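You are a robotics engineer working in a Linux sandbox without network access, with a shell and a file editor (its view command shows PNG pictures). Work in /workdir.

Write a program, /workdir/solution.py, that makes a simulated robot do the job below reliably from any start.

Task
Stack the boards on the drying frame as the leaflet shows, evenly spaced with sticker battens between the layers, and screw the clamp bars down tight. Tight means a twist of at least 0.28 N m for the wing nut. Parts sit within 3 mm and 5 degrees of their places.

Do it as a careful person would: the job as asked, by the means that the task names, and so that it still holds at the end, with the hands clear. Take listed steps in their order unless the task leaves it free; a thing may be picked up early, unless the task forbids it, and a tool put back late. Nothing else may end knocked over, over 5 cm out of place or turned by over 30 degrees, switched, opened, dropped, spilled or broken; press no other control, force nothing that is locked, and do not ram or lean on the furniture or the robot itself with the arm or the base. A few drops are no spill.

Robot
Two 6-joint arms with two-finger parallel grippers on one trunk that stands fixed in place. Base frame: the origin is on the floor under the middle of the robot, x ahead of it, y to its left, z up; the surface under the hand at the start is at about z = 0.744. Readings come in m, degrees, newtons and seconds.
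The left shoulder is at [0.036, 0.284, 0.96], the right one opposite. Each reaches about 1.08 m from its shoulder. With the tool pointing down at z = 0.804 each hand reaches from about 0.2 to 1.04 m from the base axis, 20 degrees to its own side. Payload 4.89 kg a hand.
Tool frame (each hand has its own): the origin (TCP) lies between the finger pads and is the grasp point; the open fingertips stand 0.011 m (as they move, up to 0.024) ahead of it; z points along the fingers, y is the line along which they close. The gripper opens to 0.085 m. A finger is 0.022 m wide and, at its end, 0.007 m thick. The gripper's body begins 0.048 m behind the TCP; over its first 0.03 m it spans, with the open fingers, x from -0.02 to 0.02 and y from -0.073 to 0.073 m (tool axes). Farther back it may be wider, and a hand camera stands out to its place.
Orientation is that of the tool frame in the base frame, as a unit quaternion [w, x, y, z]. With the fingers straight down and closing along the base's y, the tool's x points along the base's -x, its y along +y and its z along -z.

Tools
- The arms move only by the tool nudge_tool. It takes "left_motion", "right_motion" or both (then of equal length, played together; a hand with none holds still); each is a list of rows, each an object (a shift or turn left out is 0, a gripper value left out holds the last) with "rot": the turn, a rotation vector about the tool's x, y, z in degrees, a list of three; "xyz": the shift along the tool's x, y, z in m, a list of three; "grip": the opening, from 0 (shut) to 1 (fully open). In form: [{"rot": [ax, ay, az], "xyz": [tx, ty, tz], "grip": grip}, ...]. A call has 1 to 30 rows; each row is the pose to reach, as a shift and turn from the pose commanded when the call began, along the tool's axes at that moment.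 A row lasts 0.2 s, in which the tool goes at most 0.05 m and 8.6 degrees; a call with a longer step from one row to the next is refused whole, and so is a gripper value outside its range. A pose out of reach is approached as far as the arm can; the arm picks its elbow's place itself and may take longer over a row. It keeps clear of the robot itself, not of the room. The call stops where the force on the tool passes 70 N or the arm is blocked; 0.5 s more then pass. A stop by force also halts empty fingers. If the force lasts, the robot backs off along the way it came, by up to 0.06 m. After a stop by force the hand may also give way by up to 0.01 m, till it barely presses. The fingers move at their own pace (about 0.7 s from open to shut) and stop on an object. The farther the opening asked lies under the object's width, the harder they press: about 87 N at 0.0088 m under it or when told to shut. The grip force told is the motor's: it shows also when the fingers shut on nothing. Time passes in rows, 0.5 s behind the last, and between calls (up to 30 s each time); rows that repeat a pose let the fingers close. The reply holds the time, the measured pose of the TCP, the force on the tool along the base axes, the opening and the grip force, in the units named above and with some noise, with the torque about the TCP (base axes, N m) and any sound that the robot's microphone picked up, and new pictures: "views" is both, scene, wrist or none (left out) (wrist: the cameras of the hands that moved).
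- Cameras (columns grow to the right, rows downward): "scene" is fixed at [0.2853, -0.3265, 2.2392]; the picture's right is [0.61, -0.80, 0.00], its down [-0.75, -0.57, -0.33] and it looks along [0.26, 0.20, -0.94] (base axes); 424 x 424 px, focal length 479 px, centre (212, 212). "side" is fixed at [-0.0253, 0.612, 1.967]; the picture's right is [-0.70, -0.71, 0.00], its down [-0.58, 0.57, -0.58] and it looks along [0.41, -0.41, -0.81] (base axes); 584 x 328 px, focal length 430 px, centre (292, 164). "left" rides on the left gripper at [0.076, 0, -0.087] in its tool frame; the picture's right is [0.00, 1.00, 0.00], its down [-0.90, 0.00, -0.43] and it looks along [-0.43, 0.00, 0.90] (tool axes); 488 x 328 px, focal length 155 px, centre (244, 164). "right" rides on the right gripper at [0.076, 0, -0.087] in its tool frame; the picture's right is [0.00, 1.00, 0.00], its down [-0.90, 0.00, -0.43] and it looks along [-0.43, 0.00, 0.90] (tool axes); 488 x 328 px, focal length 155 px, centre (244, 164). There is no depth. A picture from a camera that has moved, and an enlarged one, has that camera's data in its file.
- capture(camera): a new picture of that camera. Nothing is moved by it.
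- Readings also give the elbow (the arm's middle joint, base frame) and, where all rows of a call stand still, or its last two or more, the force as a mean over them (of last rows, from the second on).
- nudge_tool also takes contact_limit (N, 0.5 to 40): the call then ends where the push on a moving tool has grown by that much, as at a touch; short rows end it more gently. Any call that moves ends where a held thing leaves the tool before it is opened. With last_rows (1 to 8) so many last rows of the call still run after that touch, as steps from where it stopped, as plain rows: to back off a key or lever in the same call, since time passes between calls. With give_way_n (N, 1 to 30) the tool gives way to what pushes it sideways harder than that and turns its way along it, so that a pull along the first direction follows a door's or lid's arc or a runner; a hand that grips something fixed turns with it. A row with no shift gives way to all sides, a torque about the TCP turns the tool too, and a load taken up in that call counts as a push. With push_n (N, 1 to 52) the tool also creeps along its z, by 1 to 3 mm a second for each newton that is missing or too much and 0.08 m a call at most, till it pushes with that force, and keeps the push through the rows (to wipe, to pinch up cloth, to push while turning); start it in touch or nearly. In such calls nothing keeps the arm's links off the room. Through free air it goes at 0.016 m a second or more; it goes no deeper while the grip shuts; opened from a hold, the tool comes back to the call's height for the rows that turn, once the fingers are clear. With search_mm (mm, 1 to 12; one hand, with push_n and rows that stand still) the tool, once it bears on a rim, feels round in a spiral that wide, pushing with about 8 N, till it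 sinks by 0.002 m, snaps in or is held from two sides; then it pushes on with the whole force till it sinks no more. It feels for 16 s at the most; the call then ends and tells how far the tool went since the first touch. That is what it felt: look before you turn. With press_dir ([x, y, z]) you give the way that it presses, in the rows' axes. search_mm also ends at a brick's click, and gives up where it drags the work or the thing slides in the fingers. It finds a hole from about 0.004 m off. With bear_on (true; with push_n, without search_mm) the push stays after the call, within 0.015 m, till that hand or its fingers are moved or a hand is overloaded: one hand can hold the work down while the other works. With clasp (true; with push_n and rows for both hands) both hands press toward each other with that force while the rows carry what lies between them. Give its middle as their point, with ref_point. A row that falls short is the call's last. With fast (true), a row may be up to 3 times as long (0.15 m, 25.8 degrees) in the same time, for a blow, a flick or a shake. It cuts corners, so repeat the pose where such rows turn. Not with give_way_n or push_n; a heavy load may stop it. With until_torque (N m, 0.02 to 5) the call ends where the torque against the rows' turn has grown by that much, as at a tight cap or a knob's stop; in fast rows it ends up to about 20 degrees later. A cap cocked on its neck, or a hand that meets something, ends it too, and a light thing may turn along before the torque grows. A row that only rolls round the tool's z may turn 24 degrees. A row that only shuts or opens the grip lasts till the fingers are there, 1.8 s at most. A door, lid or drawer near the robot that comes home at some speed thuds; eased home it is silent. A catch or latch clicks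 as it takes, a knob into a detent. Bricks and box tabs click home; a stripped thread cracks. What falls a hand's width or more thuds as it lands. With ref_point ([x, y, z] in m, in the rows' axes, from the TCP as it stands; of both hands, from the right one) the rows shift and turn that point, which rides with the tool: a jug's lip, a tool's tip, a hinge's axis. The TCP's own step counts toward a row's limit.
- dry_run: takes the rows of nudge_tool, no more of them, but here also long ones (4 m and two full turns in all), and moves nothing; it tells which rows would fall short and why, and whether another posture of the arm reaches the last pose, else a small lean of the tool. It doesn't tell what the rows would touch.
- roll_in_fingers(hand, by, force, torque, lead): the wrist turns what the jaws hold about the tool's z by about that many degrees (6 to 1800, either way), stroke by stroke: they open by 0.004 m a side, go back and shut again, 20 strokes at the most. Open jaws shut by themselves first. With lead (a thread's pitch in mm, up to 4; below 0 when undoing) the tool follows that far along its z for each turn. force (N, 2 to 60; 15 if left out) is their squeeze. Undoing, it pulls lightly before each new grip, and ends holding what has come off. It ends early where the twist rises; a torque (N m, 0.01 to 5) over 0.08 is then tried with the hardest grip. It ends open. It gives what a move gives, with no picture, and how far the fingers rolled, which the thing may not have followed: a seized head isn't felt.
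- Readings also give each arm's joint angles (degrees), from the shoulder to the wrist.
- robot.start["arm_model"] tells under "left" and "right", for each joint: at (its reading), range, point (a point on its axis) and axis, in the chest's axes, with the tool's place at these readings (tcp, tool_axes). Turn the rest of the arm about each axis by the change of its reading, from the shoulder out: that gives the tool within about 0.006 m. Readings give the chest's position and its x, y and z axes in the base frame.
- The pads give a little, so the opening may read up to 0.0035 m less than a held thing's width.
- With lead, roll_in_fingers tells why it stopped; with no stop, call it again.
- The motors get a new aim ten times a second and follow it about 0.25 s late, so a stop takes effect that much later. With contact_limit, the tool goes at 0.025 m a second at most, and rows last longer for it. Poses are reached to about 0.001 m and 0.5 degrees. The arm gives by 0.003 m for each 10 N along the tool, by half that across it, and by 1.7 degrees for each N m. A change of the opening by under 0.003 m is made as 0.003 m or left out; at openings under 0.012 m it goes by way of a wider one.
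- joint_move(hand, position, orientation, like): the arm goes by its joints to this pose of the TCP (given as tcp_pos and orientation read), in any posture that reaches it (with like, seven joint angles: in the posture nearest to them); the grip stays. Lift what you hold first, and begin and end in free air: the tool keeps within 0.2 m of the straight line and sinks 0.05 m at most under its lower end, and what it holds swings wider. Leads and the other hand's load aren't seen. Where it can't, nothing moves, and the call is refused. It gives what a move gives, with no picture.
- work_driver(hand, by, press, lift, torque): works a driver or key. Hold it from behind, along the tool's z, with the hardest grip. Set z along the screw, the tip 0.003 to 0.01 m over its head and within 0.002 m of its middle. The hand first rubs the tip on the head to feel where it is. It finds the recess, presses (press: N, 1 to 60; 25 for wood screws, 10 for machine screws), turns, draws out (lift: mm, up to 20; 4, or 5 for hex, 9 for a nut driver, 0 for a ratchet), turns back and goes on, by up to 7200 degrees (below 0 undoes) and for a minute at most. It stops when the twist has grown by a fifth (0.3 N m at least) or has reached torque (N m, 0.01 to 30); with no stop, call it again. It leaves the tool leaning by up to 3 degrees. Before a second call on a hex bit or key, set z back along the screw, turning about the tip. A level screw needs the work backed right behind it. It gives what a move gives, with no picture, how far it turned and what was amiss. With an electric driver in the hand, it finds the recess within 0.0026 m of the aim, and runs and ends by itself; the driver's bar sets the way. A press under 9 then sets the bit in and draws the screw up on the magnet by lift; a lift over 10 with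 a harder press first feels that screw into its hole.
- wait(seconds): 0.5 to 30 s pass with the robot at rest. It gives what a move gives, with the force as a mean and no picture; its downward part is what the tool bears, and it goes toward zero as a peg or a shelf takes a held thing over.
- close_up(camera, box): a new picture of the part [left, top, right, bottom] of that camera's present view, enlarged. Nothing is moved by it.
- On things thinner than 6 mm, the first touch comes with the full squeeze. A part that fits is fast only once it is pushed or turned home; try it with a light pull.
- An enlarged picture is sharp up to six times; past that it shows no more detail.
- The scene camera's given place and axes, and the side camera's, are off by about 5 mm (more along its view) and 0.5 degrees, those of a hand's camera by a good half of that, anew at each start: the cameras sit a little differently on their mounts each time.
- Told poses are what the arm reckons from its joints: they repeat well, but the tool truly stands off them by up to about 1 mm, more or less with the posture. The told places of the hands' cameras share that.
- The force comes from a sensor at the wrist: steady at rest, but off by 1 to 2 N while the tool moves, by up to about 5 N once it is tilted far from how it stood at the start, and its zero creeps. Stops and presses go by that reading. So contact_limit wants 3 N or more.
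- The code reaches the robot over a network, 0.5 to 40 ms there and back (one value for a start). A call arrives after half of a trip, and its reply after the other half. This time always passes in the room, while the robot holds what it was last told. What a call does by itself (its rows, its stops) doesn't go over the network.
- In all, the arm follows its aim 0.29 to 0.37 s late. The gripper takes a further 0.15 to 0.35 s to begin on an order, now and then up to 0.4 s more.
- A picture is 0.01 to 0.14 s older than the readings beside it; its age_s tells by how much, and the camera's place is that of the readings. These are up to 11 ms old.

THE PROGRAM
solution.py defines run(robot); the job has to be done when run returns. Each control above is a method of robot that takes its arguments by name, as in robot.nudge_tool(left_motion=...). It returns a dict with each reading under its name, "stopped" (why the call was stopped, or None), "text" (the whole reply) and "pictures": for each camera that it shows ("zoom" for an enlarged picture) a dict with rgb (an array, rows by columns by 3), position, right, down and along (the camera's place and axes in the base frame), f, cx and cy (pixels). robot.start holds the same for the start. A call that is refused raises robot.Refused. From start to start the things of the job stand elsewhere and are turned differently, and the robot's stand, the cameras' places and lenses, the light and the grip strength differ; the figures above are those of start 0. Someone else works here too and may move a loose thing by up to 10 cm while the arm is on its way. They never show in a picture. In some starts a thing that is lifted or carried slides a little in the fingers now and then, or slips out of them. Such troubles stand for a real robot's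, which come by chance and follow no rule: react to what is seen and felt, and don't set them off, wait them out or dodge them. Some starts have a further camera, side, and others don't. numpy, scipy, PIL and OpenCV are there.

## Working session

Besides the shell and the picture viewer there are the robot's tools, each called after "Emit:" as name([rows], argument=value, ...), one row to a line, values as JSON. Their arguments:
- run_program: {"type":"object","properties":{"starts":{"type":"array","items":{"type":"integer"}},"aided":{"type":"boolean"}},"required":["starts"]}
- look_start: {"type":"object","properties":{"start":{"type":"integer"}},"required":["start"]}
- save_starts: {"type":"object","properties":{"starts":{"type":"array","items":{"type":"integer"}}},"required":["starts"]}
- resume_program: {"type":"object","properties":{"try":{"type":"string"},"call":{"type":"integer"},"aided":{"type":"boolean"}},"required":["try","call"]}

Start 0 reads:
clock: 0.0
left_tcp_pos: [0.5236, 0.2003, 1.0386]
left_orientation: [0.0, 0.0, 1.0, 0.0]
left_contact_force: [0.0, 0.0, 0.0]
left_wrist_torque: [0.0, 0.0, 0.0]
left_finger_gap: 0.0851
left_gripper_force: 0.1
left_joint angles: [10.2, 2.3, 0.0, 103.1, 105.4, 90.0, 10.2]
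left_elbow: [0.0762, 0.4101, 1.3851]
right_tcp_pos: [0.6139, -0.2031, 1.0287]
right_orientation: [0.0, 0.0, 1.0, 0.0]
right_contact_force: [0.0, 0.0, 0.0]
right_wrist_torque: [0.0, 0.0, 0.0]
right_finger_gap: 0.0851
right_gripper_force: 0.0
right_joint angles: [8.4, 13.8, 0.0, 91.3, 105.1, 90.0, 8.4]
right_elbow: [0.1592, -0.3978, 1.3728]
chest position: [0.0, -0.0001, 0.9598]
chest axes: [[1.0, 0.0, 0.0], [0.0, 1.0, 0.0], [0.0, 0.0, 1.0]]
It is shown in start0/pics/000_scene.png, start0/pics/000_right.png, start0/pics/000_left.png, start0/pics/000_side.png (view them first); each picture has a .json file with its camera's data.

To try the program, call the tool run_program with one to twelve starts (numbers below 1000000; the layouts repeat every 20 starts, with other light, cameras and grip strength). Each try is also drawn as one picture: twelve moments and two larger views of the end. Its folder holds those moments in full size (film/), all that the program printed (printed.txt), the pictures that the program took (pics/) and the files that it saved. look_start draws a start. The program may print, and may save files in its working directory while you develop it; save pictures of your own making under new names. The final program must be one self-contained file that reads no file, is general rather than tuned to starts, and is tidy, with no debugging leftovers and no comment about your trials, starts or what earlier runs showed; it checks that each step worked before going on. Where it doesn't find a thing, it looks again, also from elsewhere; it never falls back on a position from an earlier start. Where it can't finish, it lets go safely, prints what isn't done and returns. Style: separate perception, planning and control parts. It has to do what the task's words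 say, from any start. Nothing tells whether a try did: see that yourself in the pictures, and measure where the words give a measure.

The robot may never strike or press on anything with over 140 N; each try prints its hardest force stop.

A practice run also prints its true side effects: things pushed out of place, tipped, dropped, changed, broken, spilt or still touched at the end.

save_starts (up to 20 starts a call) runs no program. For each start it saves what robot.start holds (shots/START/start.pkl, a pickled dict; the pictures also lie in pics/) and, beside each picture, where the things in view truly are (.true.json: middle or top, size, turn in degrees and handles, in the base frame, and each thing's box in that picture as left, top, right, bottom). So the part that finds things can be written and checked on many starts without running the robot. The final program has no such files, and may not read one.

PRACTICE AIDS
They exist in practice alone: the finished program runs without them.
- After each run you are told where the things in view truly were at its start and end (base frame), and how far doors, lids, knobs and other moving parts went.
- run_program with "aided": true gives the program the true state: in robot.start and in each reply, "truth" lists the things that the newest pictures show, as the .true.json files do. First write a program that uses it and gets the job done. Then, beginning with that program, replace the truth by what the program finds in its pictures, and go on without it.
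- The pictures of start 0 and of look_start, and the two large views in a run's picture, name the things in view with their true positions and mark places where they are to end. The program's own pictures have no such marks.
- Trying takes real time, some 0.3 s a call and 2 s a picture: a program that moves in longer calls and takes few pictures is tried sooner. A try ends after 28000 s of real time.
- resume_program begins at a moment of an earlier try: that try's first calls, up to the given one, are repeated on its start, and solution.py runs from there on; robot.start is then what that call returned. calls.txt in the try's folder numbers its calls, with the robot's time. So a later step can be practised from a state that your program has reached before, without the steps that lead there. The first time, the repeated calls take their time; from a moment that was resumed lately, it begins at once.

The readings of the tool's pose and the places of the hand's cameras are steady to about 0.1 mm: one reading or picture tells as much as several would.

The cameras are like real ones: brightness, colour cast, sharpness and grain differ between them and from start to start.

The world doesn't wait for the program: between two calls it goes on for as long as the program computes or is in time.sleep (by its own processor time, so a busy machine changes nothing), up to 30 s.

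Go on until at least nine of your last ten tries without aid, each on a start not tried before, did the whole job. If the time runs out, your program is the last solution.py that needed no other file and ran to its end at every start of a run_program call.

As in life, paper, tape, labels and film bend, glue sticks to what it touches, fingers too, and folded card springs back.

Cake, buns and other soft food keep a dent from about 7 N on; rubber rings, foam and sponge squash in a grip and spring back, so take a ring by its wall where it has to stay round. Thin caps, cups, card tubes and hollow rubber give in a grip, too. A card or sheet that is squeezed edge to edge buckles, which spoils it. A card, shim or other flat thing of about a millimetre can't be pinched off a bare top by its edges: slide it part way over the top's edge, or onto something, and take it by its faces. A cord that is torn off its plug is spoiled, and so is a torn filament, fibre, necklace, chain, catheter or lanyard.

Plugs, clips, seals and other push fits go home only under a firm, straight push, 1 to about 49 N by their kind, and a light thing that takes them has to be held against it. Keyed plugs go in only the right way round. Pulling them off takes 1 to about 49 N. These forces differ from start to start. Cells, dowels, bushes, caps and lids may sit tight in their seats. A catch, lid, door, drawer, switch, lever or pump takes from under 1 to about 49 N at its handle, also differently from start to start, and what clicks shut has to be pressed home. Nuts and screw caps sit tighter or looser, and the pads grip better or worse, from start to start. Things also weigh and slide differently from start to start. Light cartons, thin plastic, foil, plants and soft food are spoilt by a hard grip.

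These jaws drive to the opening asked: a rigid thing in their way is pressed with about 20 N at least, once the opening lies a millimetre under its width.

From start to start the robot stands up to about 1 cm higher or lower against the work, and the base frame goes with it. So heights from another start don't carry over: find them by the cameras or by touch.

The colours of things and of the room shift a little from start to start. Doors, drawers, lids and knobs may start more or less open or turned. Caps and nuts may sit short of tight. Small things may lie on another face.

```bash
cd /workdir; ls -laR . | head -50; cat start0/pics/*.json; nproc; free -g; python3 -c "import sys; print(sys.version); import cv2, scipy, numpy; print(cv2.__version__, scipy.__version__, numpy.__version__)"
```

```text
.:
total 16
drwxr-xr-x  4 agent agent 4096 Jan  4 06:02 .
drwxr-xr-x 22 root  root  4096 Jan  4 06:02 ..
drwxr-xr-x  2 agent agent 4096 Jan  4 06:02 pics
drwxr-xr-x  3 agent agent 4096 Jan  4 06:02 start0

./pics:
total 8
drwxr-xr-x 2 agent agent 4096 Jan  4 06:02 .
drwxr-xr-x 4 agent agent 4096 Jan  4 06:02 ..

./start0:
total 12
drwxr-xr-x 3 agent agent 4096 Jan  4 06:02 .
drwxr-xr-x 4 agent agent 4096 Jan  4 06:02 ..
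drwxr-xr-x 2 agent agent 4096 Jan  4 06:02 pics

./start0/pics:
total 1184
drwxr-xr-x 2 agent agent   4096 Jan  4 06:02 .
drwxr-xr-x 3 agent agent   4096 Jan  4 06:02 ..
-rw-r--r-- 1 agent agent    193 Jan  1  1970 000_left.json
-rw-r--r-- 1 agent agent 258003 Jan  1  1970 000_left.png
-rw-r--r-- 1 agent agent    197 Jan  1  1970 000_right.json
-rw-r--r-- 1 agent agent 276385 Jan  1  1970 000_right.png
-rw-r--r-- 1 agent agent    197 Jan  1  1970 000_scene.json
-rw-r--r-- 1 agent agent 320175 Jan  1  1970 000_scene.png
-rw-r--r-- 1 agent agent    198 Jan  1  1970 000_side.json
-rw-r--r-- 1 agent agent 324472 Jan  1  1970 000_side.png
{"position": [0.4471, 0.1997, 1.1245], "right": [0.0004, 1.0, -0.0011], "down": [0.9028, 0.0, 0.4302], "along": [0.4302, -0.0011, -0.9028], "f": 154.7, "cx": 244.0, "cy": 164.0, "age_s": 0.046}{"position": [0.538, -0.2032, 1.1154], "right": [0.0009, 1.0, -0.0005], "down": [0.9024, -0.0007, 0.4308], "along": [0.4308, -0.0008, -0.9024], "f": 154.7, "cx": 244.0, "cy": 164.0, "age_s": 0.037}{"position": [0.2853, -0.3265, 2.2392], "right": [0.6053, -0.796, 0.0], "down": [-0.7516, -0.5715, -0.3295], "along": [0.2623, 0.1994, -0.9442], "f": 478.7, "cx": 212.0, "cy": 212.0, "age_s": 0.07}{"position": [-0.0253, 0.612, 1.967], "right": [-0.7009, -0.7132, 0.0], "down": [-0.5809, 0.5709, -0.5802], "along": [0.4138, -0.4067, -0.8145], "f": 430.1, "cx": 292.0, "cy": 164.0, "age_s": 0.099}2
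               total        used        free      shared  buff/cache   available
Mem:               3           0           3           0           0           3
Swap:              0           0           0
3.13.15 (main, Aug  5 2026, 12:25:43) [GCC 15.3.0]
4.12.0 1.16.1 2.3.5
```

View /workdir/start0/pics/000_scene.png

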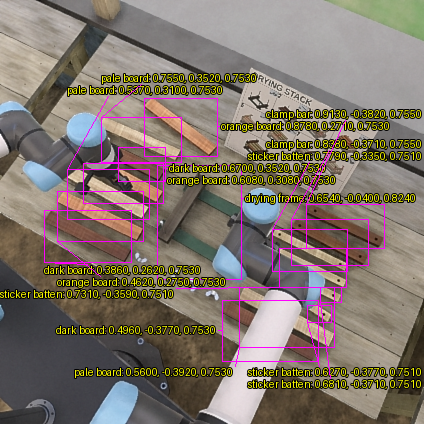

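View /workdir/start0/pics/000_right.png

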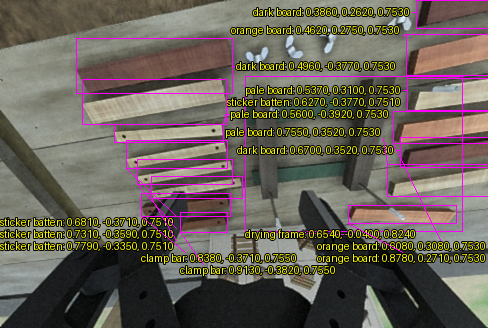

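View /workdir/start0/pics/000_left.png

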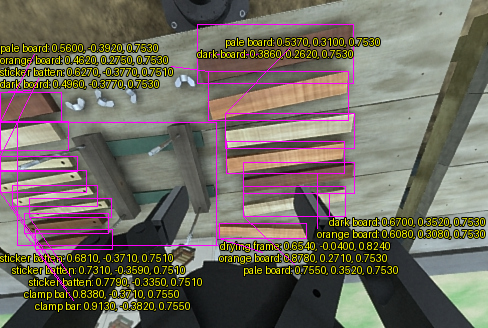

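View /workdir/start0/pics/000_side.png

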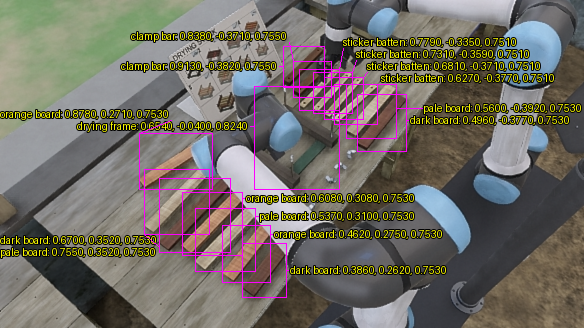

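Emit:
save_starts(starts=[0,1,2,3,4,5,6,7,8,9,10,11,12,13,14,15,16,17,18,19])

```text
shots/0: start.pkl, pics/000_scene.true.json, pics/000_right.true.json, pics/000_left.true.json, pics/000_side.true.json
shots/1: start.pkl, pics/000_scene.true.json, pics/000_right.true.json, pics/000_left.true.json, pics/000_side.true.json
shots/2: start.pkl, pics/000_scene.true.json, pics/000_right.true.json, pics/000_left.true.json, pics/000_side.true.json
shots/3: start.pkl, pics/000_scene.true.json, pics/000_right.true.json, pics/000_left.true.json, pics/000_side.true.json
shots/4: start.pkl, pics/000_scene.true.json, pics/000_right.true.json, pics/000_left.true.json, pics/000_side.true.json
shots/5: start.pkl, pics/000_scene.true.json, pics/000_right.true.json, pics/000_left.true.json, pics/000_side.true.json
shots/6: start.pkl, pics/000_scene.true.json, pics/000_right.true.json, pics/000_left.true.json, pics/000_side.true.json
shots/7: start.pkl, pics/000_scene.true.json, pics/000_right.true.json, pics/000_left.true.json, pics/000_side.true.json
shots/8: start.pkl, pics/000_scene.true.json, pics/000_right.true.json, pics/000_left.true.json, pics/000_side.true.json
shots/9: start.pkl, pics/000_scene.true.json, pics/000_right.true.json, pics/000_left.true.json, pics/000_side.true.json
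shots/10: start.pkl, pics/000_scene.true.json, pics/000_right.true.json, pics/000_left.true.json, pics/000_side.true.json
shots/11: start.pkl, pics/000_scene.true.json, pics/000_right.true.json, pics/000_left.true.json, pics/000_side.true.json
shots/12: start.pkl, pics/000_scene.true.json, pics/000_right.true.json, pics/000_left.true.json, pics/000_side.true.json
shots/13: start.pkl, pics/000_scene.true.json, pics/000_right.true.json, pics/000_left.true.json, pics/000_side.true.json
shots/14: start.pkl, pics/000_scene.true.json, pics/000_right.true.json, pics/000_left.true.json, pics/000_side.true.json
shots/15: start.pkl, pics/000_scene.true.json, pics/000_right.true.json, pics/000_left.true.json, pics/000_side.true.json
shots/16: start.pkl, pics/000_scene.true.json, pics/000_right.true.json, pics/000_left.true.json, pics/000_side.true.json
shots/17: start.pkl, pics/000_scene.true.json, pics/000_right.true.json, pics/000_left.true.json, pics/000_side.true.json
shots/18: start.pkl, pics/000_scene.true.json, pics/000_right.true.json, pics/000_left.true.json, pics/000_side.true.json
shots/19: start.pkl, pics/000_scene.true.json, pics/000_right.true.json, pics/000_left.true.json, pics/000_side.true.json
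```

```bash
cd /workdir; ls -R shots/0; cat shots/0/pics/000_scene.true.json; python3 -c "
import pickle
d=pickle.load(open('shots/0/start.pkl','rb'))
for k,v in d.items():
    if k=='pictures':
        for c,p in v.items(): print(c,{a:(b.shape if a=='rgb' else b) for a,b in p.items()})
    else: print(k, repr(v))
"
```

```text
shots/0:
pics
start.pkl

shots/0/pics:
000_left.json
000_left.png
000_left.true.json
000_right.json
000_right.png
000_right.true.json
000_scene.json
000_scene.png
000_scene.true.json
000_side.json
000_side.png
000_side.true.json
{"time_s": 0.0, "things": [{"name": "drying frame", "centre": [0.654, -0.04, 0.824], "size": [0.3, 0.25, 0.16], "yaw": -84.0, "tilt": 0, "foot_top_z": [0.744, 0.904], "box": [157, 165, 241, 279]}, {"name": "dark board", "centre": [0.386, 0.262, 0.753], "size": [0.3, 0.042, 0.018], "yaw": -79.0, "tilt": 0, "foot_top_z": [0.744, 0.762], "box": [44, 210, 131, 262]}, {"name": "dark board", "centre": [0.67, 0.352, 0.753], "size": [0.3, 0.042, 0.018], "yaw": -80.0, "tilt": 0, "foot_top_z": [0.744, 0.762], "box": [118, 147, 165, 181]}, {"name": "dark board", "centre": [0.496, -0.377, 0.753], "size": [0.3, 0.042, 0.018], "yaw": -81.0, "tilt": 0, "foot_top_z": [0.744, 0.762], "box": [222, 300, 318, 361]}, {"name": "sticker batten", "centre": [0.627, -0.377, 0.751], "size": [0.25, 0.024, 0.014], "yaw": -86.0, "tilt": 0, "foot_top_z": [0.744, 0.758], "box": [307, 305, 331, 322]}, {"name": "sticker batten", "centre": [0.681, -0.371, 0.751], "size": [0.25, 0.024, 0.014], "yaw": -80.0, "tilt": 0, "foot_top_z": [0.744, 0.758], "box": [320, 287, 341, 302]}, {"name": "orange board", "centre": [0.462, 0.275, 0.753], "size": [0.3, 0.042, 0.018], "yaw": -79.0, "tilt": 0, "foot_top_z": [0.744, 0.762], "box": [57, 191, 143, 241]}, {"name": "orange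 board", "centre": [0.608, 0.308, 0.753], "size": [0.3, 0.042, 0.018], "yaw": -82.0, "tilt": 0, "foot_top_z": [0.744, 0.762], "box": [83, 163, 163, 203]}, {"name": "orange board", "centre": [0.878, 0.271, 0.753], "size": [0.3, 0.042, 0.018], "yaw": -93.0, "tilt": 0, "foot_top_z": [0.744, 0.762], "box": [144, 98, 217, 156]}, {"name": "sticker batten", "centre": [0.731, -0.359, 0.751], "size": [0.25, 0.024, 0.014], "yaw": -80.0, "tilt": 0, "foot_top_z": [0.744, 0.758], "box": [279, 248, 346, 287]}, {"name": "sticker batten", "centre": [0.779, -0.335, 0.751], "size": [0.25, 0.024, 0.014], "yaw": -81.0, "tilt": 0, "foot_top_z": [0.744, 0.758], "box": [272, 229, 347, 271]}, {"name": "pale board", "centre": [0.537, 0.31, 0.753], "size": [0.3, 0.042, 0.018], "yaw": -82.0, "tilt": 0, "foot_top_z": [0.744, 0.762], "box": [67, 169, 149, 219]}, {"name": "pale board", "centre": [0.755, 0.352, 0.753], "size": [0.3, 0.042, 0.018], "yaw": -78.0, "tilt": 0, "foot_top_z": [0.744, 0.762], "box": [101, 117, 181, 162]}, {"name": "pale board", "centre": [0.56, -0.392, 0.753], "size": [0.3, 0.042, 0.018], "yaw": -81.0, "tilt": 0, "foot_top_z": [0.744, 0.762], "box": [239, 287, 334, 347]}, {"name": "clamp bar", "centre": [0.838, -0.371, 0.755], "size": [0.25, 0.032, 0.022], "yaw": -82.0, "tilt": 0, "foot_top_z": [0.744, 0.766], "box": [291, 219, 368, 265]}, {"name": "clamp bar", "centre": [0.913, -0.382, 0.755], "size": [0.25, 0.032, 0.022], "yaw": -80.0, "tilt": 0, "foot_top_z": [0.744, 0.766], "box": [306, 204, 384, 248]}]}stopped None
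text 'clock: 0.0\nleft_tcp_pos: [0.5236, 0.2003, 1.0386]\nleft_orientation: [0.0, 0.0, 1.0, 0.0]\nleft_contact_force: [0.0, 0.0, 0.0]\nleft_wrist_torque: [0.0, 0.0, 0.0]\nleft_finger_gap: 0.0851\nleft_gripper_force: 0.1\nleft_joint angles: [10.2, 2.3, 0.0, 103.1, 105.4, 90.0, 10.2]\nleft_elbow: [0.0762, 0.4101, 1.3851]\nright_tcp_pos: [0.6139, -0.2031, 1.0287]\nright_orientation: [0.0, 0.0, 1.0, 0.0]\nright_contact_force: [0.0, 0.0, 0.0]\nright_wrist_torque: [0.0, 0.0, 0.0]\nright_finger_gap: 0.0851\nright_gripper_force: 0.0\nright_joint angles: [8.4, 13.8, 0.0, 91.3, 105.1, 90.0, 8.4]\nright_elbow: [0.1592, -0.3978, 1.3728]\nchest position: [0.0, -0.0001, 0.9598]\nchest axes: [[1.0, 0.0, 0.0], [0.0, 1.0, 0.0], [0.0, 0.0, 1.0]]'
clock 0.0
left_tcp_pos [0.5236, 0.2003, 1.0386]
left_orientation [0.0, 0.0, 1.0, 0.0]
left_contact_force [0.0, 0.0, 0.0]
left_wrist_torque [0.0, 0.0, 0.0]
left_finger_gap 0.0851
left_gripper_force 0.1
left_joint angles [10.2, 2.3, 0.0, 103.1, 105.4, 90.0, 10.2]
left_elbow [0.0762, 0.4101, 1.3851]
right_tcp_pos [0.6139, -0.2031, 1.0287]
right_orientation [0.0, 0.0, 1.0, 0.0]
right_contact_force [0.0, 0.0, 0.0]
right_wrist_torque [0.0, 0.0, 0.0]
right_finger_gap 0.0851
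right_gripper_force 0.0
right_joint angles [8.4, 13.8, 0.0, 91.3, 105.1, 90.0, 8.4]
right_elbow [0.1592, -0.3978, 1.3728]
chest position [0.0, -0.0001, 0.9598]
chest axes [[1.0, 0.0, 0.0], [0.0, 1.0, 0.0], [0.0, 0.0, 1.0]]
scene {'position': array([ 0.2853, -0.3265,  2.2392]), 'right': array([ 0.6053, -0.796 ,  0.    ]), 'down': array([-0.7516, -0.5715, -0.3295]), 'along': array([ 0.2623,  0.1994, -0.9442]), 'f': 478.7, 'cx': 212.0, 'cy': 212.0, 'age_s': 0.07, 'rgb': (424, 424, 3)}
right {'position': array([ 0.538 , -0.2032,  1.1154]), 'right': array([ 9.e-04,  1.e+00, -5.e-04]), 'down': array([ 9.024e-01, -7.000e-04,  4.308e-01]), 'along': array([ 4.308e-01, -8.000e-04, -9.024e-01]), 'f': 154.7, 'cx': 244.0, 'cy': 164.0, 'age_s': 0.037, 'rgb': (328, 488, 3)}
left {'position': array([0.4471, 0.1997, 1.1245]), 'right': array([ 4.0e-04,  1.0e+00, -1.1e-03]), 'down': array([0.9028, 0.    , 0.4302]), 'along': array([ 0.4302, -0.0011, -0.9028]), 'f': 154.7, 'cx': 244.0, 'cy': 164.0, 'age_s': 0.046, 'rgb': (328, 488, 3)}
side {'position': array([-0.0253,  0.612 ,  1.967 ]), 'right': array([-0.7009, -0.7132,  0.    ]), 'down': array([-0.5809,  0.5709, -0.5802]), 'along': array([ 0.4138, -0.4067, -0.8145]), 'f': 430.1, 'cx': 292.0, 'cy': 164.0, 'age_s': 0.099, 'rgb': (328, 584, 3)}
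arm_model {'left': {'at': [10.2, 2.32, 0.0, 103.06, 105.38, 89.98, 10.21], 'range': [[-170.0, 170.0], [-95.0, 112.0], [0.0, 0.0], [2.0, 164.0], [-66.0, 273.0], [-170.0, 170.0], [-175.0, 175.0]], 'point': [[0.06, 0.42, 0.0], [0.0356, 0.2842, 0.0], [0.0356, 0.2842, 0.0], [0.0757, 0.4101, 0.4247], [0.4477, 0.3431, 0.3207], [0.4252, 0.2181, 0.3207], [0.5236, 0.2004, 0.2207]], 'axis': [[0.0, 0.0, -1.0], [0.1772, 0.9842, 0.0], [0.0, 0.0, 0.0], [0.1772, 0.9842, 0.0], [-0.1772, -0.9842, 0.0], [0.9842, -0.1772, 0.0001], [0.0, 0.0004, 1.0]], 'slides': [False, False, False, False, False, False, False], 'tcp': [0.5236, 0.2003, 0.0787], 'tool_axes': [[-1.0, -0.0001, 0.0], [-0.0001, 1.0, -0.0004], [0.0, -0.0004, -1.0]]}, 'right': {'at': [8.37, 13.75, 0.0, 91.35, 105.13, 90.0, 8.38], 'range': [[-170.0, 170.0], [-95.0, 112.0], [0.0, 0.0], [2.0, 164.0], [-66.0, 273.0], [-170.0, 170.0], [-175.0, 175.0]], 'point': [[0.06, -0.42, 0.0], [0.0399, -0.2835, 0.0], [0.0399, -0.2835, 0.0], [0.1589, -0.3984, 0.4128], [0.5334, -0.3433, 0.3107], [0.5149, -0.2176, 0.3107], [0.6139, -0.2031, 0.2107]], 'axis': [[0.0, 0.0, 1.0], [-0.1455, 0.9894, 0.0], [0.0, 0.0, 0.0], [-0.1455, 0.9894, 0.0], [0.1455, -0.9894, 0.0], [-0.9894, -0.1455, -0.0005], [0.0005, 0.0, -1.0]], 'slides': [False, False, False, False, False, False, False], 'tcp': [0.614, -0.2031, 0.0687], 'tool_axes': [[-1.0, 0.0002, -0.0005], [0.0002, 1.0, 0.0], [0.0005, 0.0, -1.0]]}}
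```

```bash
cd /workdir; mkdir -p tmp; cat > tmp/mont.py <<'E'
import pickle, numpy as np, cv2, json
ims=[]
for s in range(20):
    d=pickle.load(open(f'shots/{s}/start.pkl','rb'))
    im=d['pictures']['scene']['rgb']
    print(s, list(d['pictures']), im.shape, [ (c,p['rgb'].shape,p['f']) for c,p in d['pictures'].items()], d['pictures']['scene']['position'], d['chest position'])
    im=cv2.resize(im,(480,480)).copy()
    cv2.putText(im,str(s),(5,25),0,0.9,(255,255,0),2)
    ims.append(im)
for k in range(2):
    rows=[np.hstack(ims[k*12+r*4:k*12+r*4+4]) for r in range(3) if k*12+r*4<20]
    cv2.imwrite(f'tmp/m{k}.png',np.vstack(rows)[:,:,::-1])
E
python3 tmp/mont.py
```

```text
0 ['scene', 'right', 'left', 'side'] (424, 424, 3) [('scene', (424, 424, 3), 478.7), ('right', (328, 488, 3), 154.7), ('left', (328, 488, 3), 154.7), ('side', (328, 584, 3), 430.1)] [ 0.2853 -0.3265  2.2392] [0.0, -0.0001, 0.9598]
1 ['scene', 'right', 'left', 'side'] (424, 424, 3) [('scene', (424, 424, 3), 380.5), ('right', (328, 488, 3), 154.7), ('left', (328, 488, 3), 154.7), ('side', (328, 584, 3), 408.9)] [0.186  0.1413 1.9436] [-0.0001, -0.0001, 0.96]
2 ['scene', 'right', 'left', 'side'] (424, 424, 3) [('scene', (424, 424, 3), 510.5), ('right', (328, 488, 3), 154.7), ('left', (328, 488, 3), 154.7), ('side', (328, 584, 3), 294.8)] [0.2408 0.012  2.2717] [0.0001, -0.0, 0.9601]
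3 ['scene', 'right', 'left', 'side'] (424, 424, 3) [('scene', (424, 424, 3), 367.4), ('right', (328, 488, 3), 154.7), ('left', (328, 488, 3), 154.7), ('side', (328, 584, 3), 419.4)] [0.7637 0.1763 1.9699] [0.0001, -0.0001, 0.9601]
4 ['scene', 'right', 'left', 'side'] (424, 424, 3) [('scene', (424, 424, 3), 384.3), ('right', (328, 488, 3), 154.7), ('left', (328, 488, 3), 154.7), ('side', (328, 584, 3), 389.9)] [0.4559 0.1815 1.9071] [-0.0001, -0.0001, 0.96]
5 ['scene', 'right', 'left', 'side'] (424, 424, 3) [('scene', (424, 424, 3), 509.6), ('right', (328, 488, 3), 154.7), ('left', (328, 488, 3), 154.7), ('side', (328, 584, 3), 334.2)] [ 0.2857 -0.3948  2.2252] [0.0002, 0.0001, 0.9599]
6 ['scene', 'right', 'left', 'side'] (424, 424, 3) [('scene', (424, 424, 3), 384.1), ('right', (328, 488, 3), 154.7), ('left', (328, 488, 3), 154.7), ('side', (328, 584, 3), 326.0)] [0.2426 0.1937 1.9075] [-0.0001, 0.0001, 0.9601]
7 ['scene', 'right', 'left', 'side'] (424, 424, 3) [('scene', (424, 424, 3), 480.1), ('right', (328, 488, 3), 154.7), ('left', (328, 488, 3), 154.7), ('side', (328, 584, 3), 423.1)] [ 0.8334 -0.1998  2.285 ] [-0.0, -0.0, 0.9599]
8 ['scene', 'right', 'left', 'side'] (424, 424, 3) [('scene', (424, 424, 3), 408.3), ('right', (328, 488, 3), 154.7), ('left', (328, 488, 3), 154.7), ('side', (328, 584, 3), 337.5)] [0.085  0.0407 1.8749] [-0.0, 0.0, 0.9601]
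9 ['scene', 'right', 'left', 'side'] (424, 424, 3) [('scene', (424, 424, 3), 364.3), ('right', (328, 488, 3), 154.7), ('left', (328, 488, 3), 154.7), ('side', (328, 584, 3), 402.8)] [0.4642 0.0933 1.9582] [-0.0001, -0.0001, 0.9599]
10 ['scene', 'right', 'left', 'side'] (424, 424, 3) [('scene', (424, 424, 3), 496.5), ('right', (328, 488, 3), 154.7), ('left', (328, 488, 3), 154.7), ('side', (328, 584, 3), 436.5)] [0.1009 0.1664 2.1969] [0.0, 0.0001, 0.9601]
11 ['scene', 'right', 'left', 'side'] (424, 424, 3) [('scene', (424, 424, 3), 373.1), ('right', (328, 488, 3), 154.7), ('left', (328, 488, 3), 154.7), ('side', (328, 584, 3), 327.5)] [0.3508 0.2011 1.9379] [0.0, -0.0001, 0.9601]
12 ['scene', 'right', 'left', 'side'] (424, 424, 3) [('scene', (424, 424, 3), 364.2), ('right', (328, 488, 3), 154.7), ('left', (328, 488, 3), 154.7), ('side', (328, 584, 3), 292.4)] [0.4532 0.1635 1.957 ] [0.0, 0.0, 0.96]
13 ['scene', 'right', 'left', 'side'] (424, 424, 3) [('scene', (424, 424, 3), 509.8), ('right', (328, 488, 3), 154.7), ('left', (328, 488, 3), 154.7), ('side', (328, 584, 3), 417.4)] [0.1676 0.3829 2.1864] [-0.0001, 0.0, 0.96]
14 ['scene', 'right', 'left', 'side'] (424, 424, 3) [('scene', (424, 424, 3), 364.4), ('right', (328, 488, 3), 154.7), ('left', (328, 488, 3), 154.7), ('side', (328, 584, 3), 392.7)] [0.3671 0.1707 1.9566] [-0.0001, -0.0, 0.9599]
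15 ['scene', 'right', 'left', 'side'] (424, 424, 3) [('scene', (424, 424, 3), 355.9), ('right', (328, 488, 3), 154.7), ('left', (328, 488, 3), 154.7), ('side', (328, 584, 3), 277.9)] [ 1.0467 -0.1253  1.8982] [-0.0, -0.0002, 0.9601]
16 ['scene', 'right', 'left', 'side'] (424, 424, 3) [('scene', (424, 424, 3), 509.6), ('right', (328, 488, 3), 154.7), ('left', (328, 488, 3), 154.7), ('side', (328, 584, 3), 441.1)] [0.0813 0.0845 2.2363] [0.0001, -0.0002, 0.9599]
17 ['scene', 'right', 'left', 'side'] (424, 424, 3) [('scene', (424, 424, 3), 355.5), ('right', (328, 488, 3), 154.7), ('left', (328, 488, 3), 154.7), ('side', (328, 584, 3), 398.7)] [0.6267 0.1173 1.9806] [0.0, -0.0001, 0.9601]
18 ['scene', 'right', 'left', 'side'] (424, 424, 3) [('scene', (424, 424, 3), 370.2), ('right', (328, 488, 3), 154.7), ('left', (328, 488, 3), 154.7), ('side', (328, 584, 3), 443.5)] [ 0.4176 -0.2841  1.9161] [0.0001, -0.0001, 0.9598]
19 ['scene', 'right', 'left', 'side'] (424, 424, 3) [('scene', (424, 424, 3), 382.8), ('right', (328, 488, 3), 154.7), ('left', (328, 488, 3), 154.7), ('side', (328, 584, 3), 364.6)] [0.3921 0.2074 1.9344] [-0.0002, -0.0001, 0.9601]
```

View /workdir/tmp/m0.png

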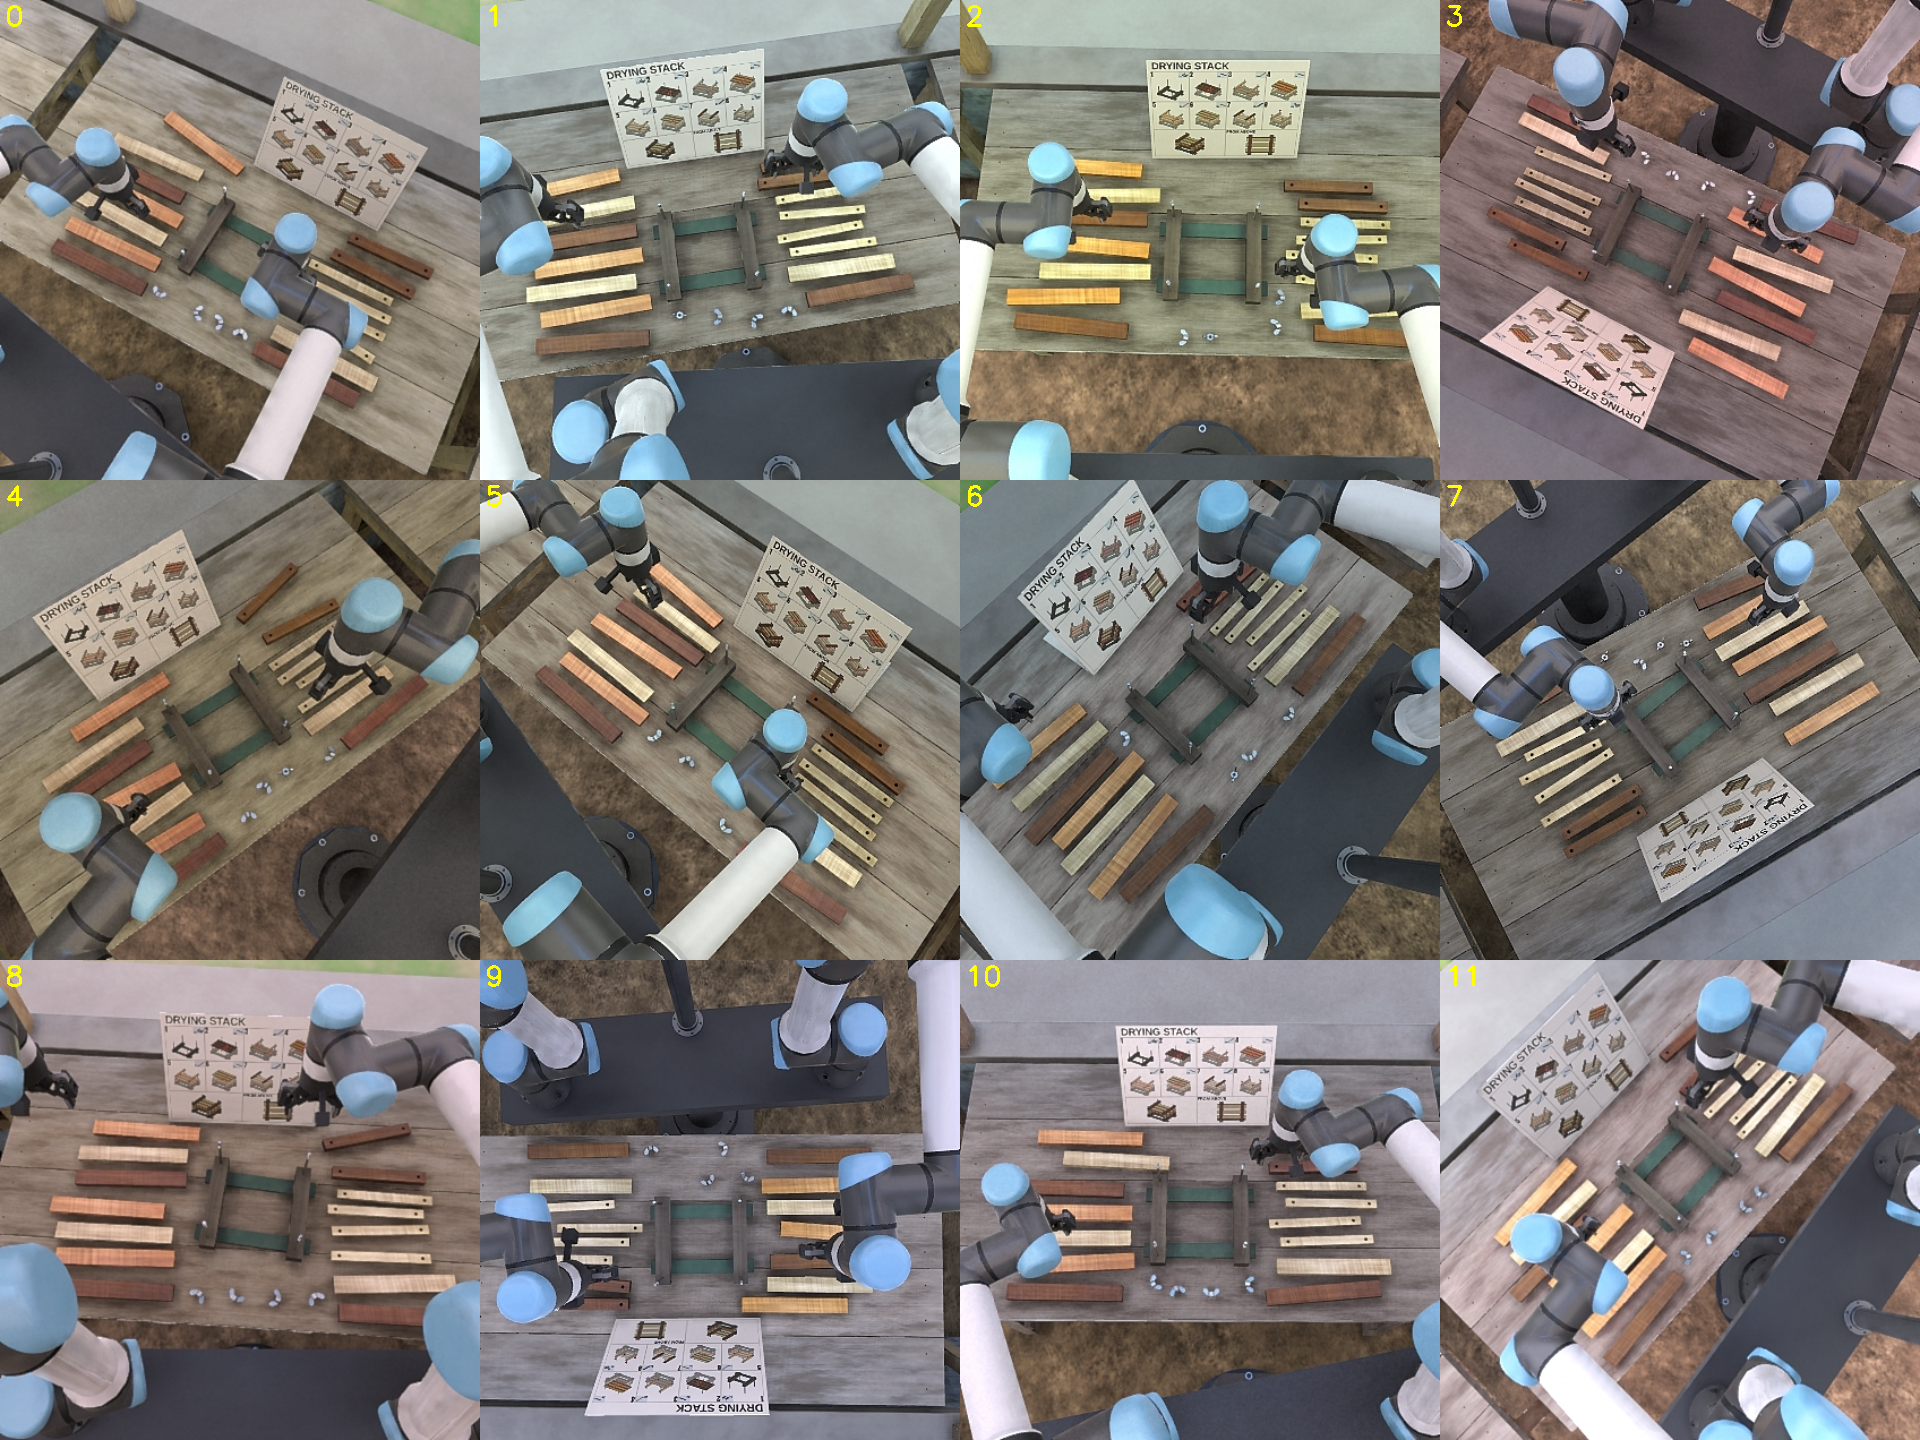

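View /workdir/tmp/m1.png

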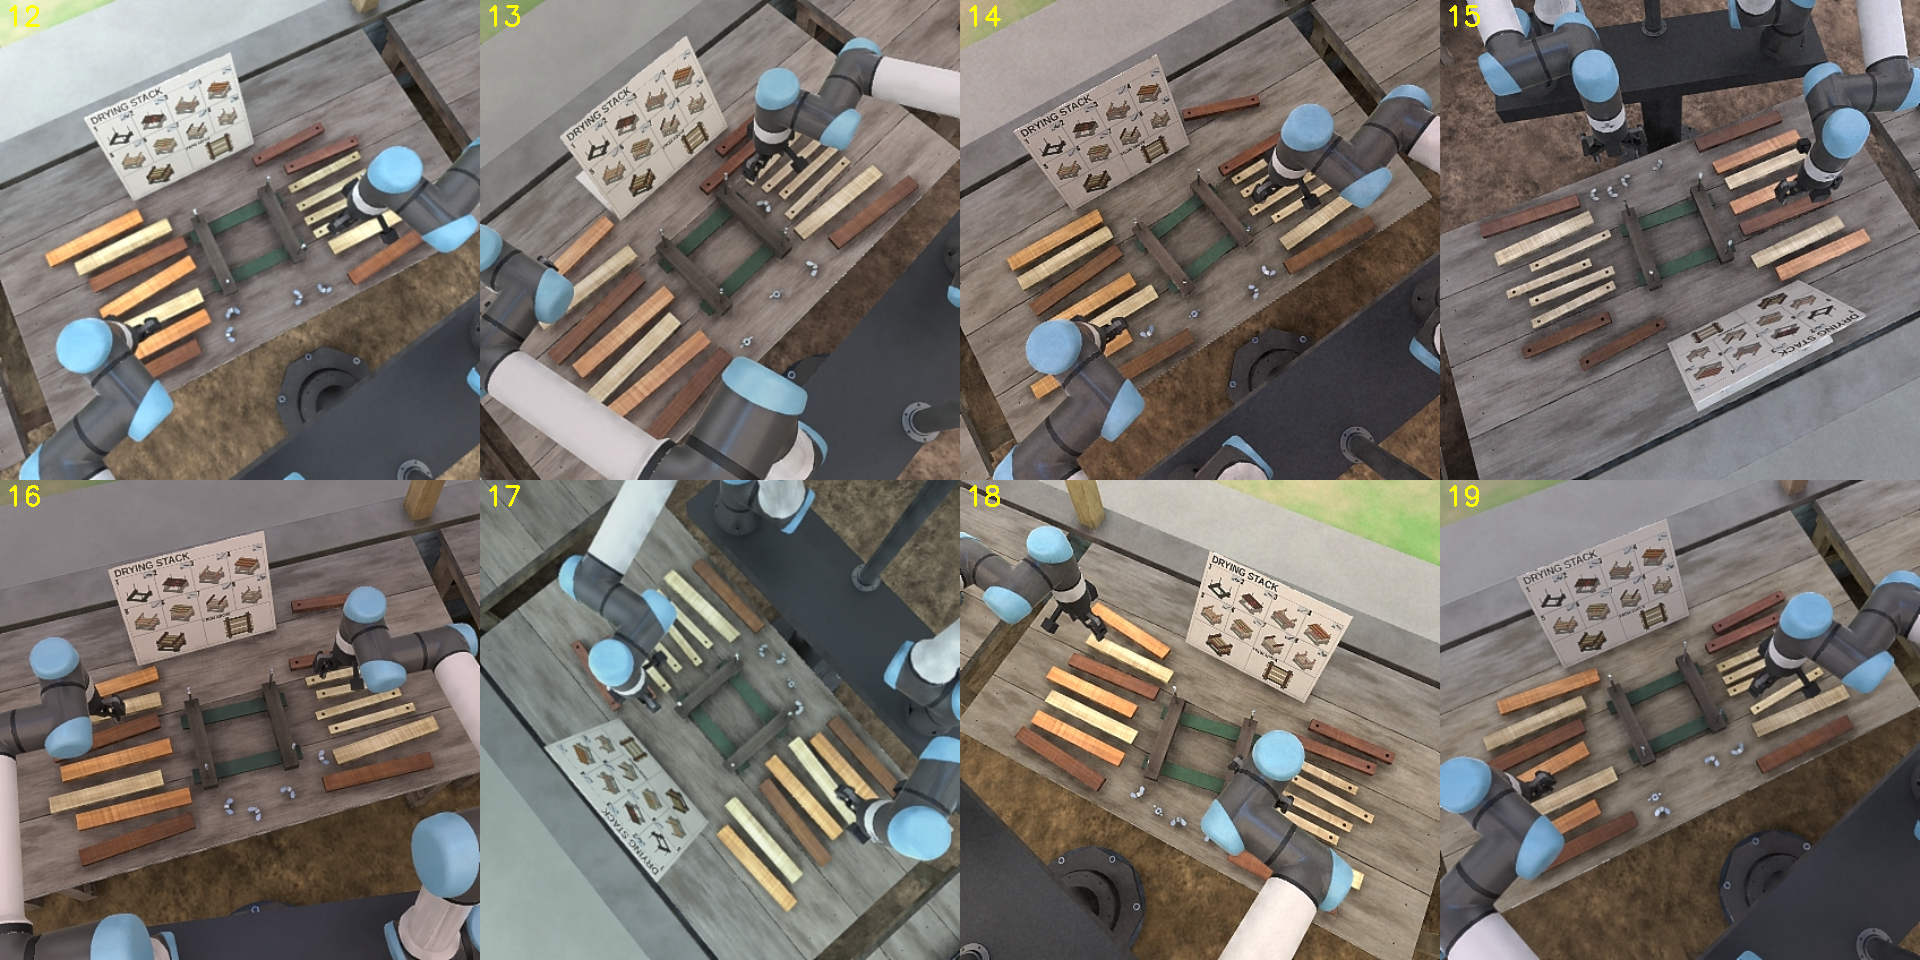

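```bash
cd /workdir; cat > solution.py <<'E'
import numpy as np, cv2
def run(robot):
    def cu(cam, box, name):
        r = robot.close_up(camera=cam, box=box)
        p = r['pictures']['zoom']
        print(name, {k:(v.shape if k=='rgb' else v) for k,v in p.items()}, r['clock'] if 'clock' in r else list(r))
        cv2.imwrite(name+'.png', p['rgb'][:,:,::-1])
    cu('scene',[140,45,300,145],'leaf')
    cu('scene',[145,50,220,100],'leaf_a')
    cu('scene',[215,50,290,100],'leaf_b')
    cu('scene',[145,85,220,145],'leaf_c')
    cu('scene',[215,85,290,145],'leaf_d')
    cu('scene',[160,160,280,280],'frame')
    cu('scene',[160,240,290,320],'nuts')
    print(robot.start.get('truth'))
    print([a for a in dir(robot) if not a.startswith('_')])
E
python3 - <<'E'
import json,glob
for s in range(20):
    names={}
    for f in glob.glob(f'/workdir/shots/{s}/pics/*.true.json'):
        for t in json.load(open(f))['things']:
            names[(t['name'],tuple(t['centre']))]=t
    print('---',s)
    for k,t in sorted(names.items()):
        if 'board' in k[0] or 'batten' in k[0] or 'bar' in k[0]: continue
        print({a:b for a,b in t.items() if a!='box'})
E
```

```text
--- 0
{'name': 'drying frame', 'centre': [0.654, -0.04, 0.824], 'size': [0.3, 0.25, 0.16], 'yaw': -84.0, 'tilt': 0, 'foot_top_z': [0.744, 0.904]}
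--- 1
{'name': 'drying frame', 'centre': [0.482, 0.153, 0.821], 'size': [0.3, 0.25, 0.16], 'yaw': -84.0, 'tilt': 0, 'foot_top_z': [0.741, 0.901]}
--- 2
{'name': 'drying frame', 'centre': [0.667, -0.024, 0.819], 'size': [0.3, 0.25, 0.16], 'yaw': -91.0, 'tilt': 0, 'foot_top_z': [0.74, 0.899]}
--- 3
{'name': 'drying frame', 'centre': [0.647, 0.017, 0.819], 'size': [0.3, 0.25, 0.16], 'yaw': -83.0, 'tilt': 0, 'foot_top_z': [0.739, 0.899]}
--- 4
{'name': 'drying frame', 'centre': [0.692, -0.032, 0.814], 'size': [0.3, 0.25, 0.16], 'yaw': -105.0, 'tilt': 0, 'foot_top_z': [0.734, 0.894]}
--- 5
{'name': 'drying frame', 'centre': [0.631, -0.016, 0.813], 'size': [0.3, 0.25, 0.16], 'yaw': -79.0, 'tilt': 0, 'foot_top_z': [0.733, 0.893]}
--- 6
{'name': 'drying frame', 'centre': [0.491, -0.078, 0.828], 'size': [0.3, 0.25, 0.16], 'yaw': -94.0, 'tilt': 0, 'foot_top_z': [0.748, 0.908]}
--- 7
{'name': 'drying frame', 'centre': [0.662, -0.065, 0.811], 'size': [0.3, 0.25, 0.16], 'yaw': -90.0, 'tilt': 0, 'foot_top_z': [0.731, 0.891]}
--- 8
{'name': 'drying frame', 'centre': [0.518, 0.0, 0.81], 'size': [0.3, 0.25, 0.16], 'yaw': -98.0, 'tilt': 0, 'foot_top_z': [0.73, 0.89]}
--- 9
{'name': 'drying frame', 'centre': [0.537, -0.001, 0.827], 'size': [0.3, 0.25, 0.16], 'yaw': -92.0, 'tilt': 0, 'foot_top_z': [0.747, 0.907]}
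--- 10
{'name': 'drying frame', 'centre': [0.593, 0.067, 0.816], 'size': [0.3, 0.25, 0.16], 'yaw': -101.0, 'tilt': 0, 'foot_top_z': [0.737, 0.896]}
--- 11
{'name': 'drying frame', 'centre': [0.537, -0.024, 0.818], 'size': [0.3, 0.25, 0.16], 'yaw': -95.0, 'tilt': 0, 'foot_top_z': [0.738, 0.897]}
--- 12
{'name': 'drying frame', 'centre': [0.673, -0.009, 0.827], 'size': [0.3, 0.25, 0.16], 'yaw': -99.0, 'tilt': 0, 'foot_top_z': [0.747, 0.907]}
--- 13
{'name': 'drying frame', 'centre': [0.546, -0.006, 0.818], 'size': [0.3, 0.25, 0.16], 'yaw': -92.0, 'tilt': 0, 'foot_top_z': [0.738, 0.898]}
--- 14
{'name': 'drying frame', 'centre': [0.621, 0.027, 0.826], 'size': [0.3, 0.25, 0.16], 'yaw': -86.0, 'tilt': 0, 'foot_top_z': [0.746, 0.905]}
--- 15
{'name': 'drying frame', 'centre': [0.671, -0.059, 0.824], 'size': [0.3, 0.25, 0.16], 'yaw': -80.0, 'tilt': 0, 'foot_top_z': [0.744, 0.904]}
--- 16
{'name': 'drying frame', 'centre': [0.625, 0.023, 0.819], 'size': [0.3, 0.25, 0.16], 'yaw': -83.0, 'tilt': 0, 'foot_top_z': [0.739, 0.899]}
--- 17
{'name': 'drying frame', 'centre': [0.495, 0.037, 0.815], 'size': [0.3, 0.25, 0.16], 'yaw': -91.0, 'tilt': 0, 'foot_top_z': [0.735, 0.895]}
--- 18
{'name': 'drying frame', 'centre': [0.668, -0.065, 0.811], 'size': [0.3, 0.25, 0.16], 'yaw': -68.0, 'tilt': 0, 'foot_top_z': [0.731, 0.891]}
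--- 19
{'name': 'drying frame', 'centre': [0.708, -0.018, 0.816], 'size': [0.3, 0.25, 0.16], 'yaw': -105.0, 'tilt': 0, 'foot_top_z': [0.736, 0.896]}
```

Emit:
run_program(starts=[2], aided=true)

```text
start 2: the program ran to its end; ended at 0 s after 7 calls; force stops 0; side effects: none; picture: runs/002_start2/film.png
truly, at the start (base frame, m): drying frame middle [0.667, -0.024, 0.819], turned -91.0 degrees; dark board middle [0.476, 0.349, 0.749], turned -95.0 degrees; dark board middle [0.779, 0.31, 0.749], turned -91.0 degrees; dark board middle [0.458, -0.443, 0.749], turned -93.0 degrees; sticker batten middle [0.603, -0.374, 0.747], turned 86.0 degrees; sticker batten middle [0.675, -0.35, 0.747], turned -92.0 degrees; orange board middle [0.554, 0.375, 0.749], turned 92.0 degrees; orange board middle [0.696, 0.301, 0.749], turned -95.0 degrees; orange board middle [0.931, 0.332, 0.749], turned -93.0 degrees; sticker batten middle [0.724, -0.38, 0.747], turned -89.0 degrees; sticker batten middle [0.772, -0.393, 0.747], turned -92.0 degrees; pale board middle [0.624, 0.295, 0.749], turned -90.0 degrees; pale board middle [0.843, 0.277, 0.749], turned -89.0 degrees; pale board middle [0.53, -0.409, 0.749], turned -87.0 degrees; clamp bar middle [0.824, -0.39, 0.751], turned -92.0 degrees; clamp bar middle [0.881, -0.351, 0.751], turned -91.0 degrees
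truly, at the end (base frame, m): drying frame middle [0.667, -0.024, 0.819], turned -91.0 degrees; dark board middle [0.476, 0.349, 0.749], turned -95.0 degrees; dark board middle [0.779, 0.31, 0.749], turned -91.0 degrees; dark board middle [0.458, -0.443, 0.749], turned -93.0 degrees; sticker batten middle [0.603, -0.374, 0.747], turned 86.0 degrees; sticker batten middle [0.675, -0.35, 0.747], turned -92.0 degrees; orange board middle [0.554, 0.375, 0.749], turned 92.0 degrees; orange board middle [0.696, 0.301, 0.749], turned -95.0 degrees; orange board middle [0.931, 0.332, 0.749], turned -93.0 degrees; sticker batten middle [0.724, -0.38, 0.747], turned -89.0 degrees; sticker batten middle [0.772, -0.393, 0.747], turned -92.0 degrees; pale board middle [0.624, 0.295, 0.749], turned -90.0 degrees; pale board middle [0.843, 0.277, 0.749], turned -89.0 degrees; pale board middle [0.53, -0.409, 0.749], turned -87.0 degrees; clamp bar middle [0.824, -0.39, 0.751], turned -92.0 degrees; clamp bar middle [0.881, -0.351, 0.751], turned -91.0 degrees
along': array([ 0.2966,  0.0031, -0.955 ]), 'f': 1664.9, 'cx': 169.6, 'cy': -9.8, 'age_s': 0.032, 'rgb': (424, 424, 3)} ['stopped', 'text', '3.26 times; it has an f, cx and cy of its own', 'truth', 'pictures']
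[{'name': 'drying frame', 'centre': [0.667, -0.024, 0.819], 'size': [0.3, 0.25, 0.16], 'yaw': -91.0, 'tilt': 0, 'foot_top_z': [0.74, 0.899]}, {'name': 'dark board', 'centre': [0.476, 0.349, 0.749], 'size': [0.3, 0.042, 0.018], 'yaw': -95.0, 'tilt': 0, 'foot_top_z': [0.74, 0.758]}, {'name': 'dark board', 'centre': [0.779, 0.31, 0.749], 'size': [0.3, 0.042, 0.018], 'yaw': -91.0, 'tilt': 0, 'foot_top_z': [0.74, 0.758]}, {'name': 'dark board', 'centre': [0.458, -0.443, 0.749], 'size': [0.3, 0.042, 0.018], 'yaw': -93.0, 'tilt': 0, 'foot_top_z': [0.74, 0.758]}, {'name': 'sticker batten', 'centre': [0.603, -0.374, 0.747], 'size': [0.25, 0.024, 0.014], 'yaw': 86.0, 'tilt': 0, 'foot_top_z': [0.74, 0.754]}, {'name': 'sticker batten', 'centre': [0.675, -0.35, 0.747], 'size': [0.25, 0.024, 0.014], 'yaw': -92.0, 'tilt': 0, 'foot_top_z': [0.74, 0.754]}, {'name': 'orange board', 'centre': [0.554, 0.375, 0.749], 'size': [0.3, 0.042, 0.018], 'yaw': 92.0, 'tilt': 0, 'foot_top_z': [0.74, 0.758]}, {'name': 'orange board', 'centre': [0.696, 0.301, 0.749], 'size': [0.3, 0.042, 0.018], 'yaw': -95.0, 'tilt': 0, 'foot_top_z': [0.74, 0.758]}, {'name': 'orange board', 'centre': [0.931, 0.332, 0.749], 'size': [0.3, 0.042, 0.018], 'yaw': -93.0, 'tilt': 0, 'foot_top_z': [0.74, 0.758]}, {'name': 'sticker batten', 'centre': [0.724, -0.38, 0.747], 'size': [0.25, 0.024, 0.014], 'yaw': -89.0, 'tilt': 0, 'foot_top_z': [0.74, 0.754]}, {'name': 'sticker batten', 'centre': [0.772, -0.393, 0.747], 'size': [0.25, 0.024, 0.014], 'yaw': -92.0, 'tilt': 0, 'foot_top_z': [0.74, 0.754]}, {'name': 'pale board', 'centre': [0.624, 0.295, 0.749], 'size': [0.3, 0.042, 0.018], 'yaw': -90.0, 'tilt': 0, 'foot_top_z': [0.74, 0.758]}, {'name': 'pale board', 'centre': [0.843, 0.277, 0.749], 'size': [0.3, 0.042, 0.018], 'yaw': -89.0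, 'tilt': 0, 'foot_top_z': [0.74, 0.758]}, {'name': 'pale board', 'centre': [0.53, -0.409, 0.749], 'size': [0.3, 0.042, 0.018], 'yaw': -87.0, 'tilt': 0, 'foot_top_z': [0.74, 0.758]}, {'name': 'clamp bar', 'centre': [0.824, -0.39, 0.751], 'size': [0.25, 0.032, 0.022], 'yaw': -92.0, 'tilt': 0, 'foot_top_z': [0.74, 0.762]}, {'name': 'clamp bar', 'centre': [0.881, -0.351, 0.751], 'size': [0.25, 0.032, 0.022], 'yaw': -91.0, 'tilt': 0, 'foot_top_z': [0.74, 0.762]}]
['Refused', 'start']
```

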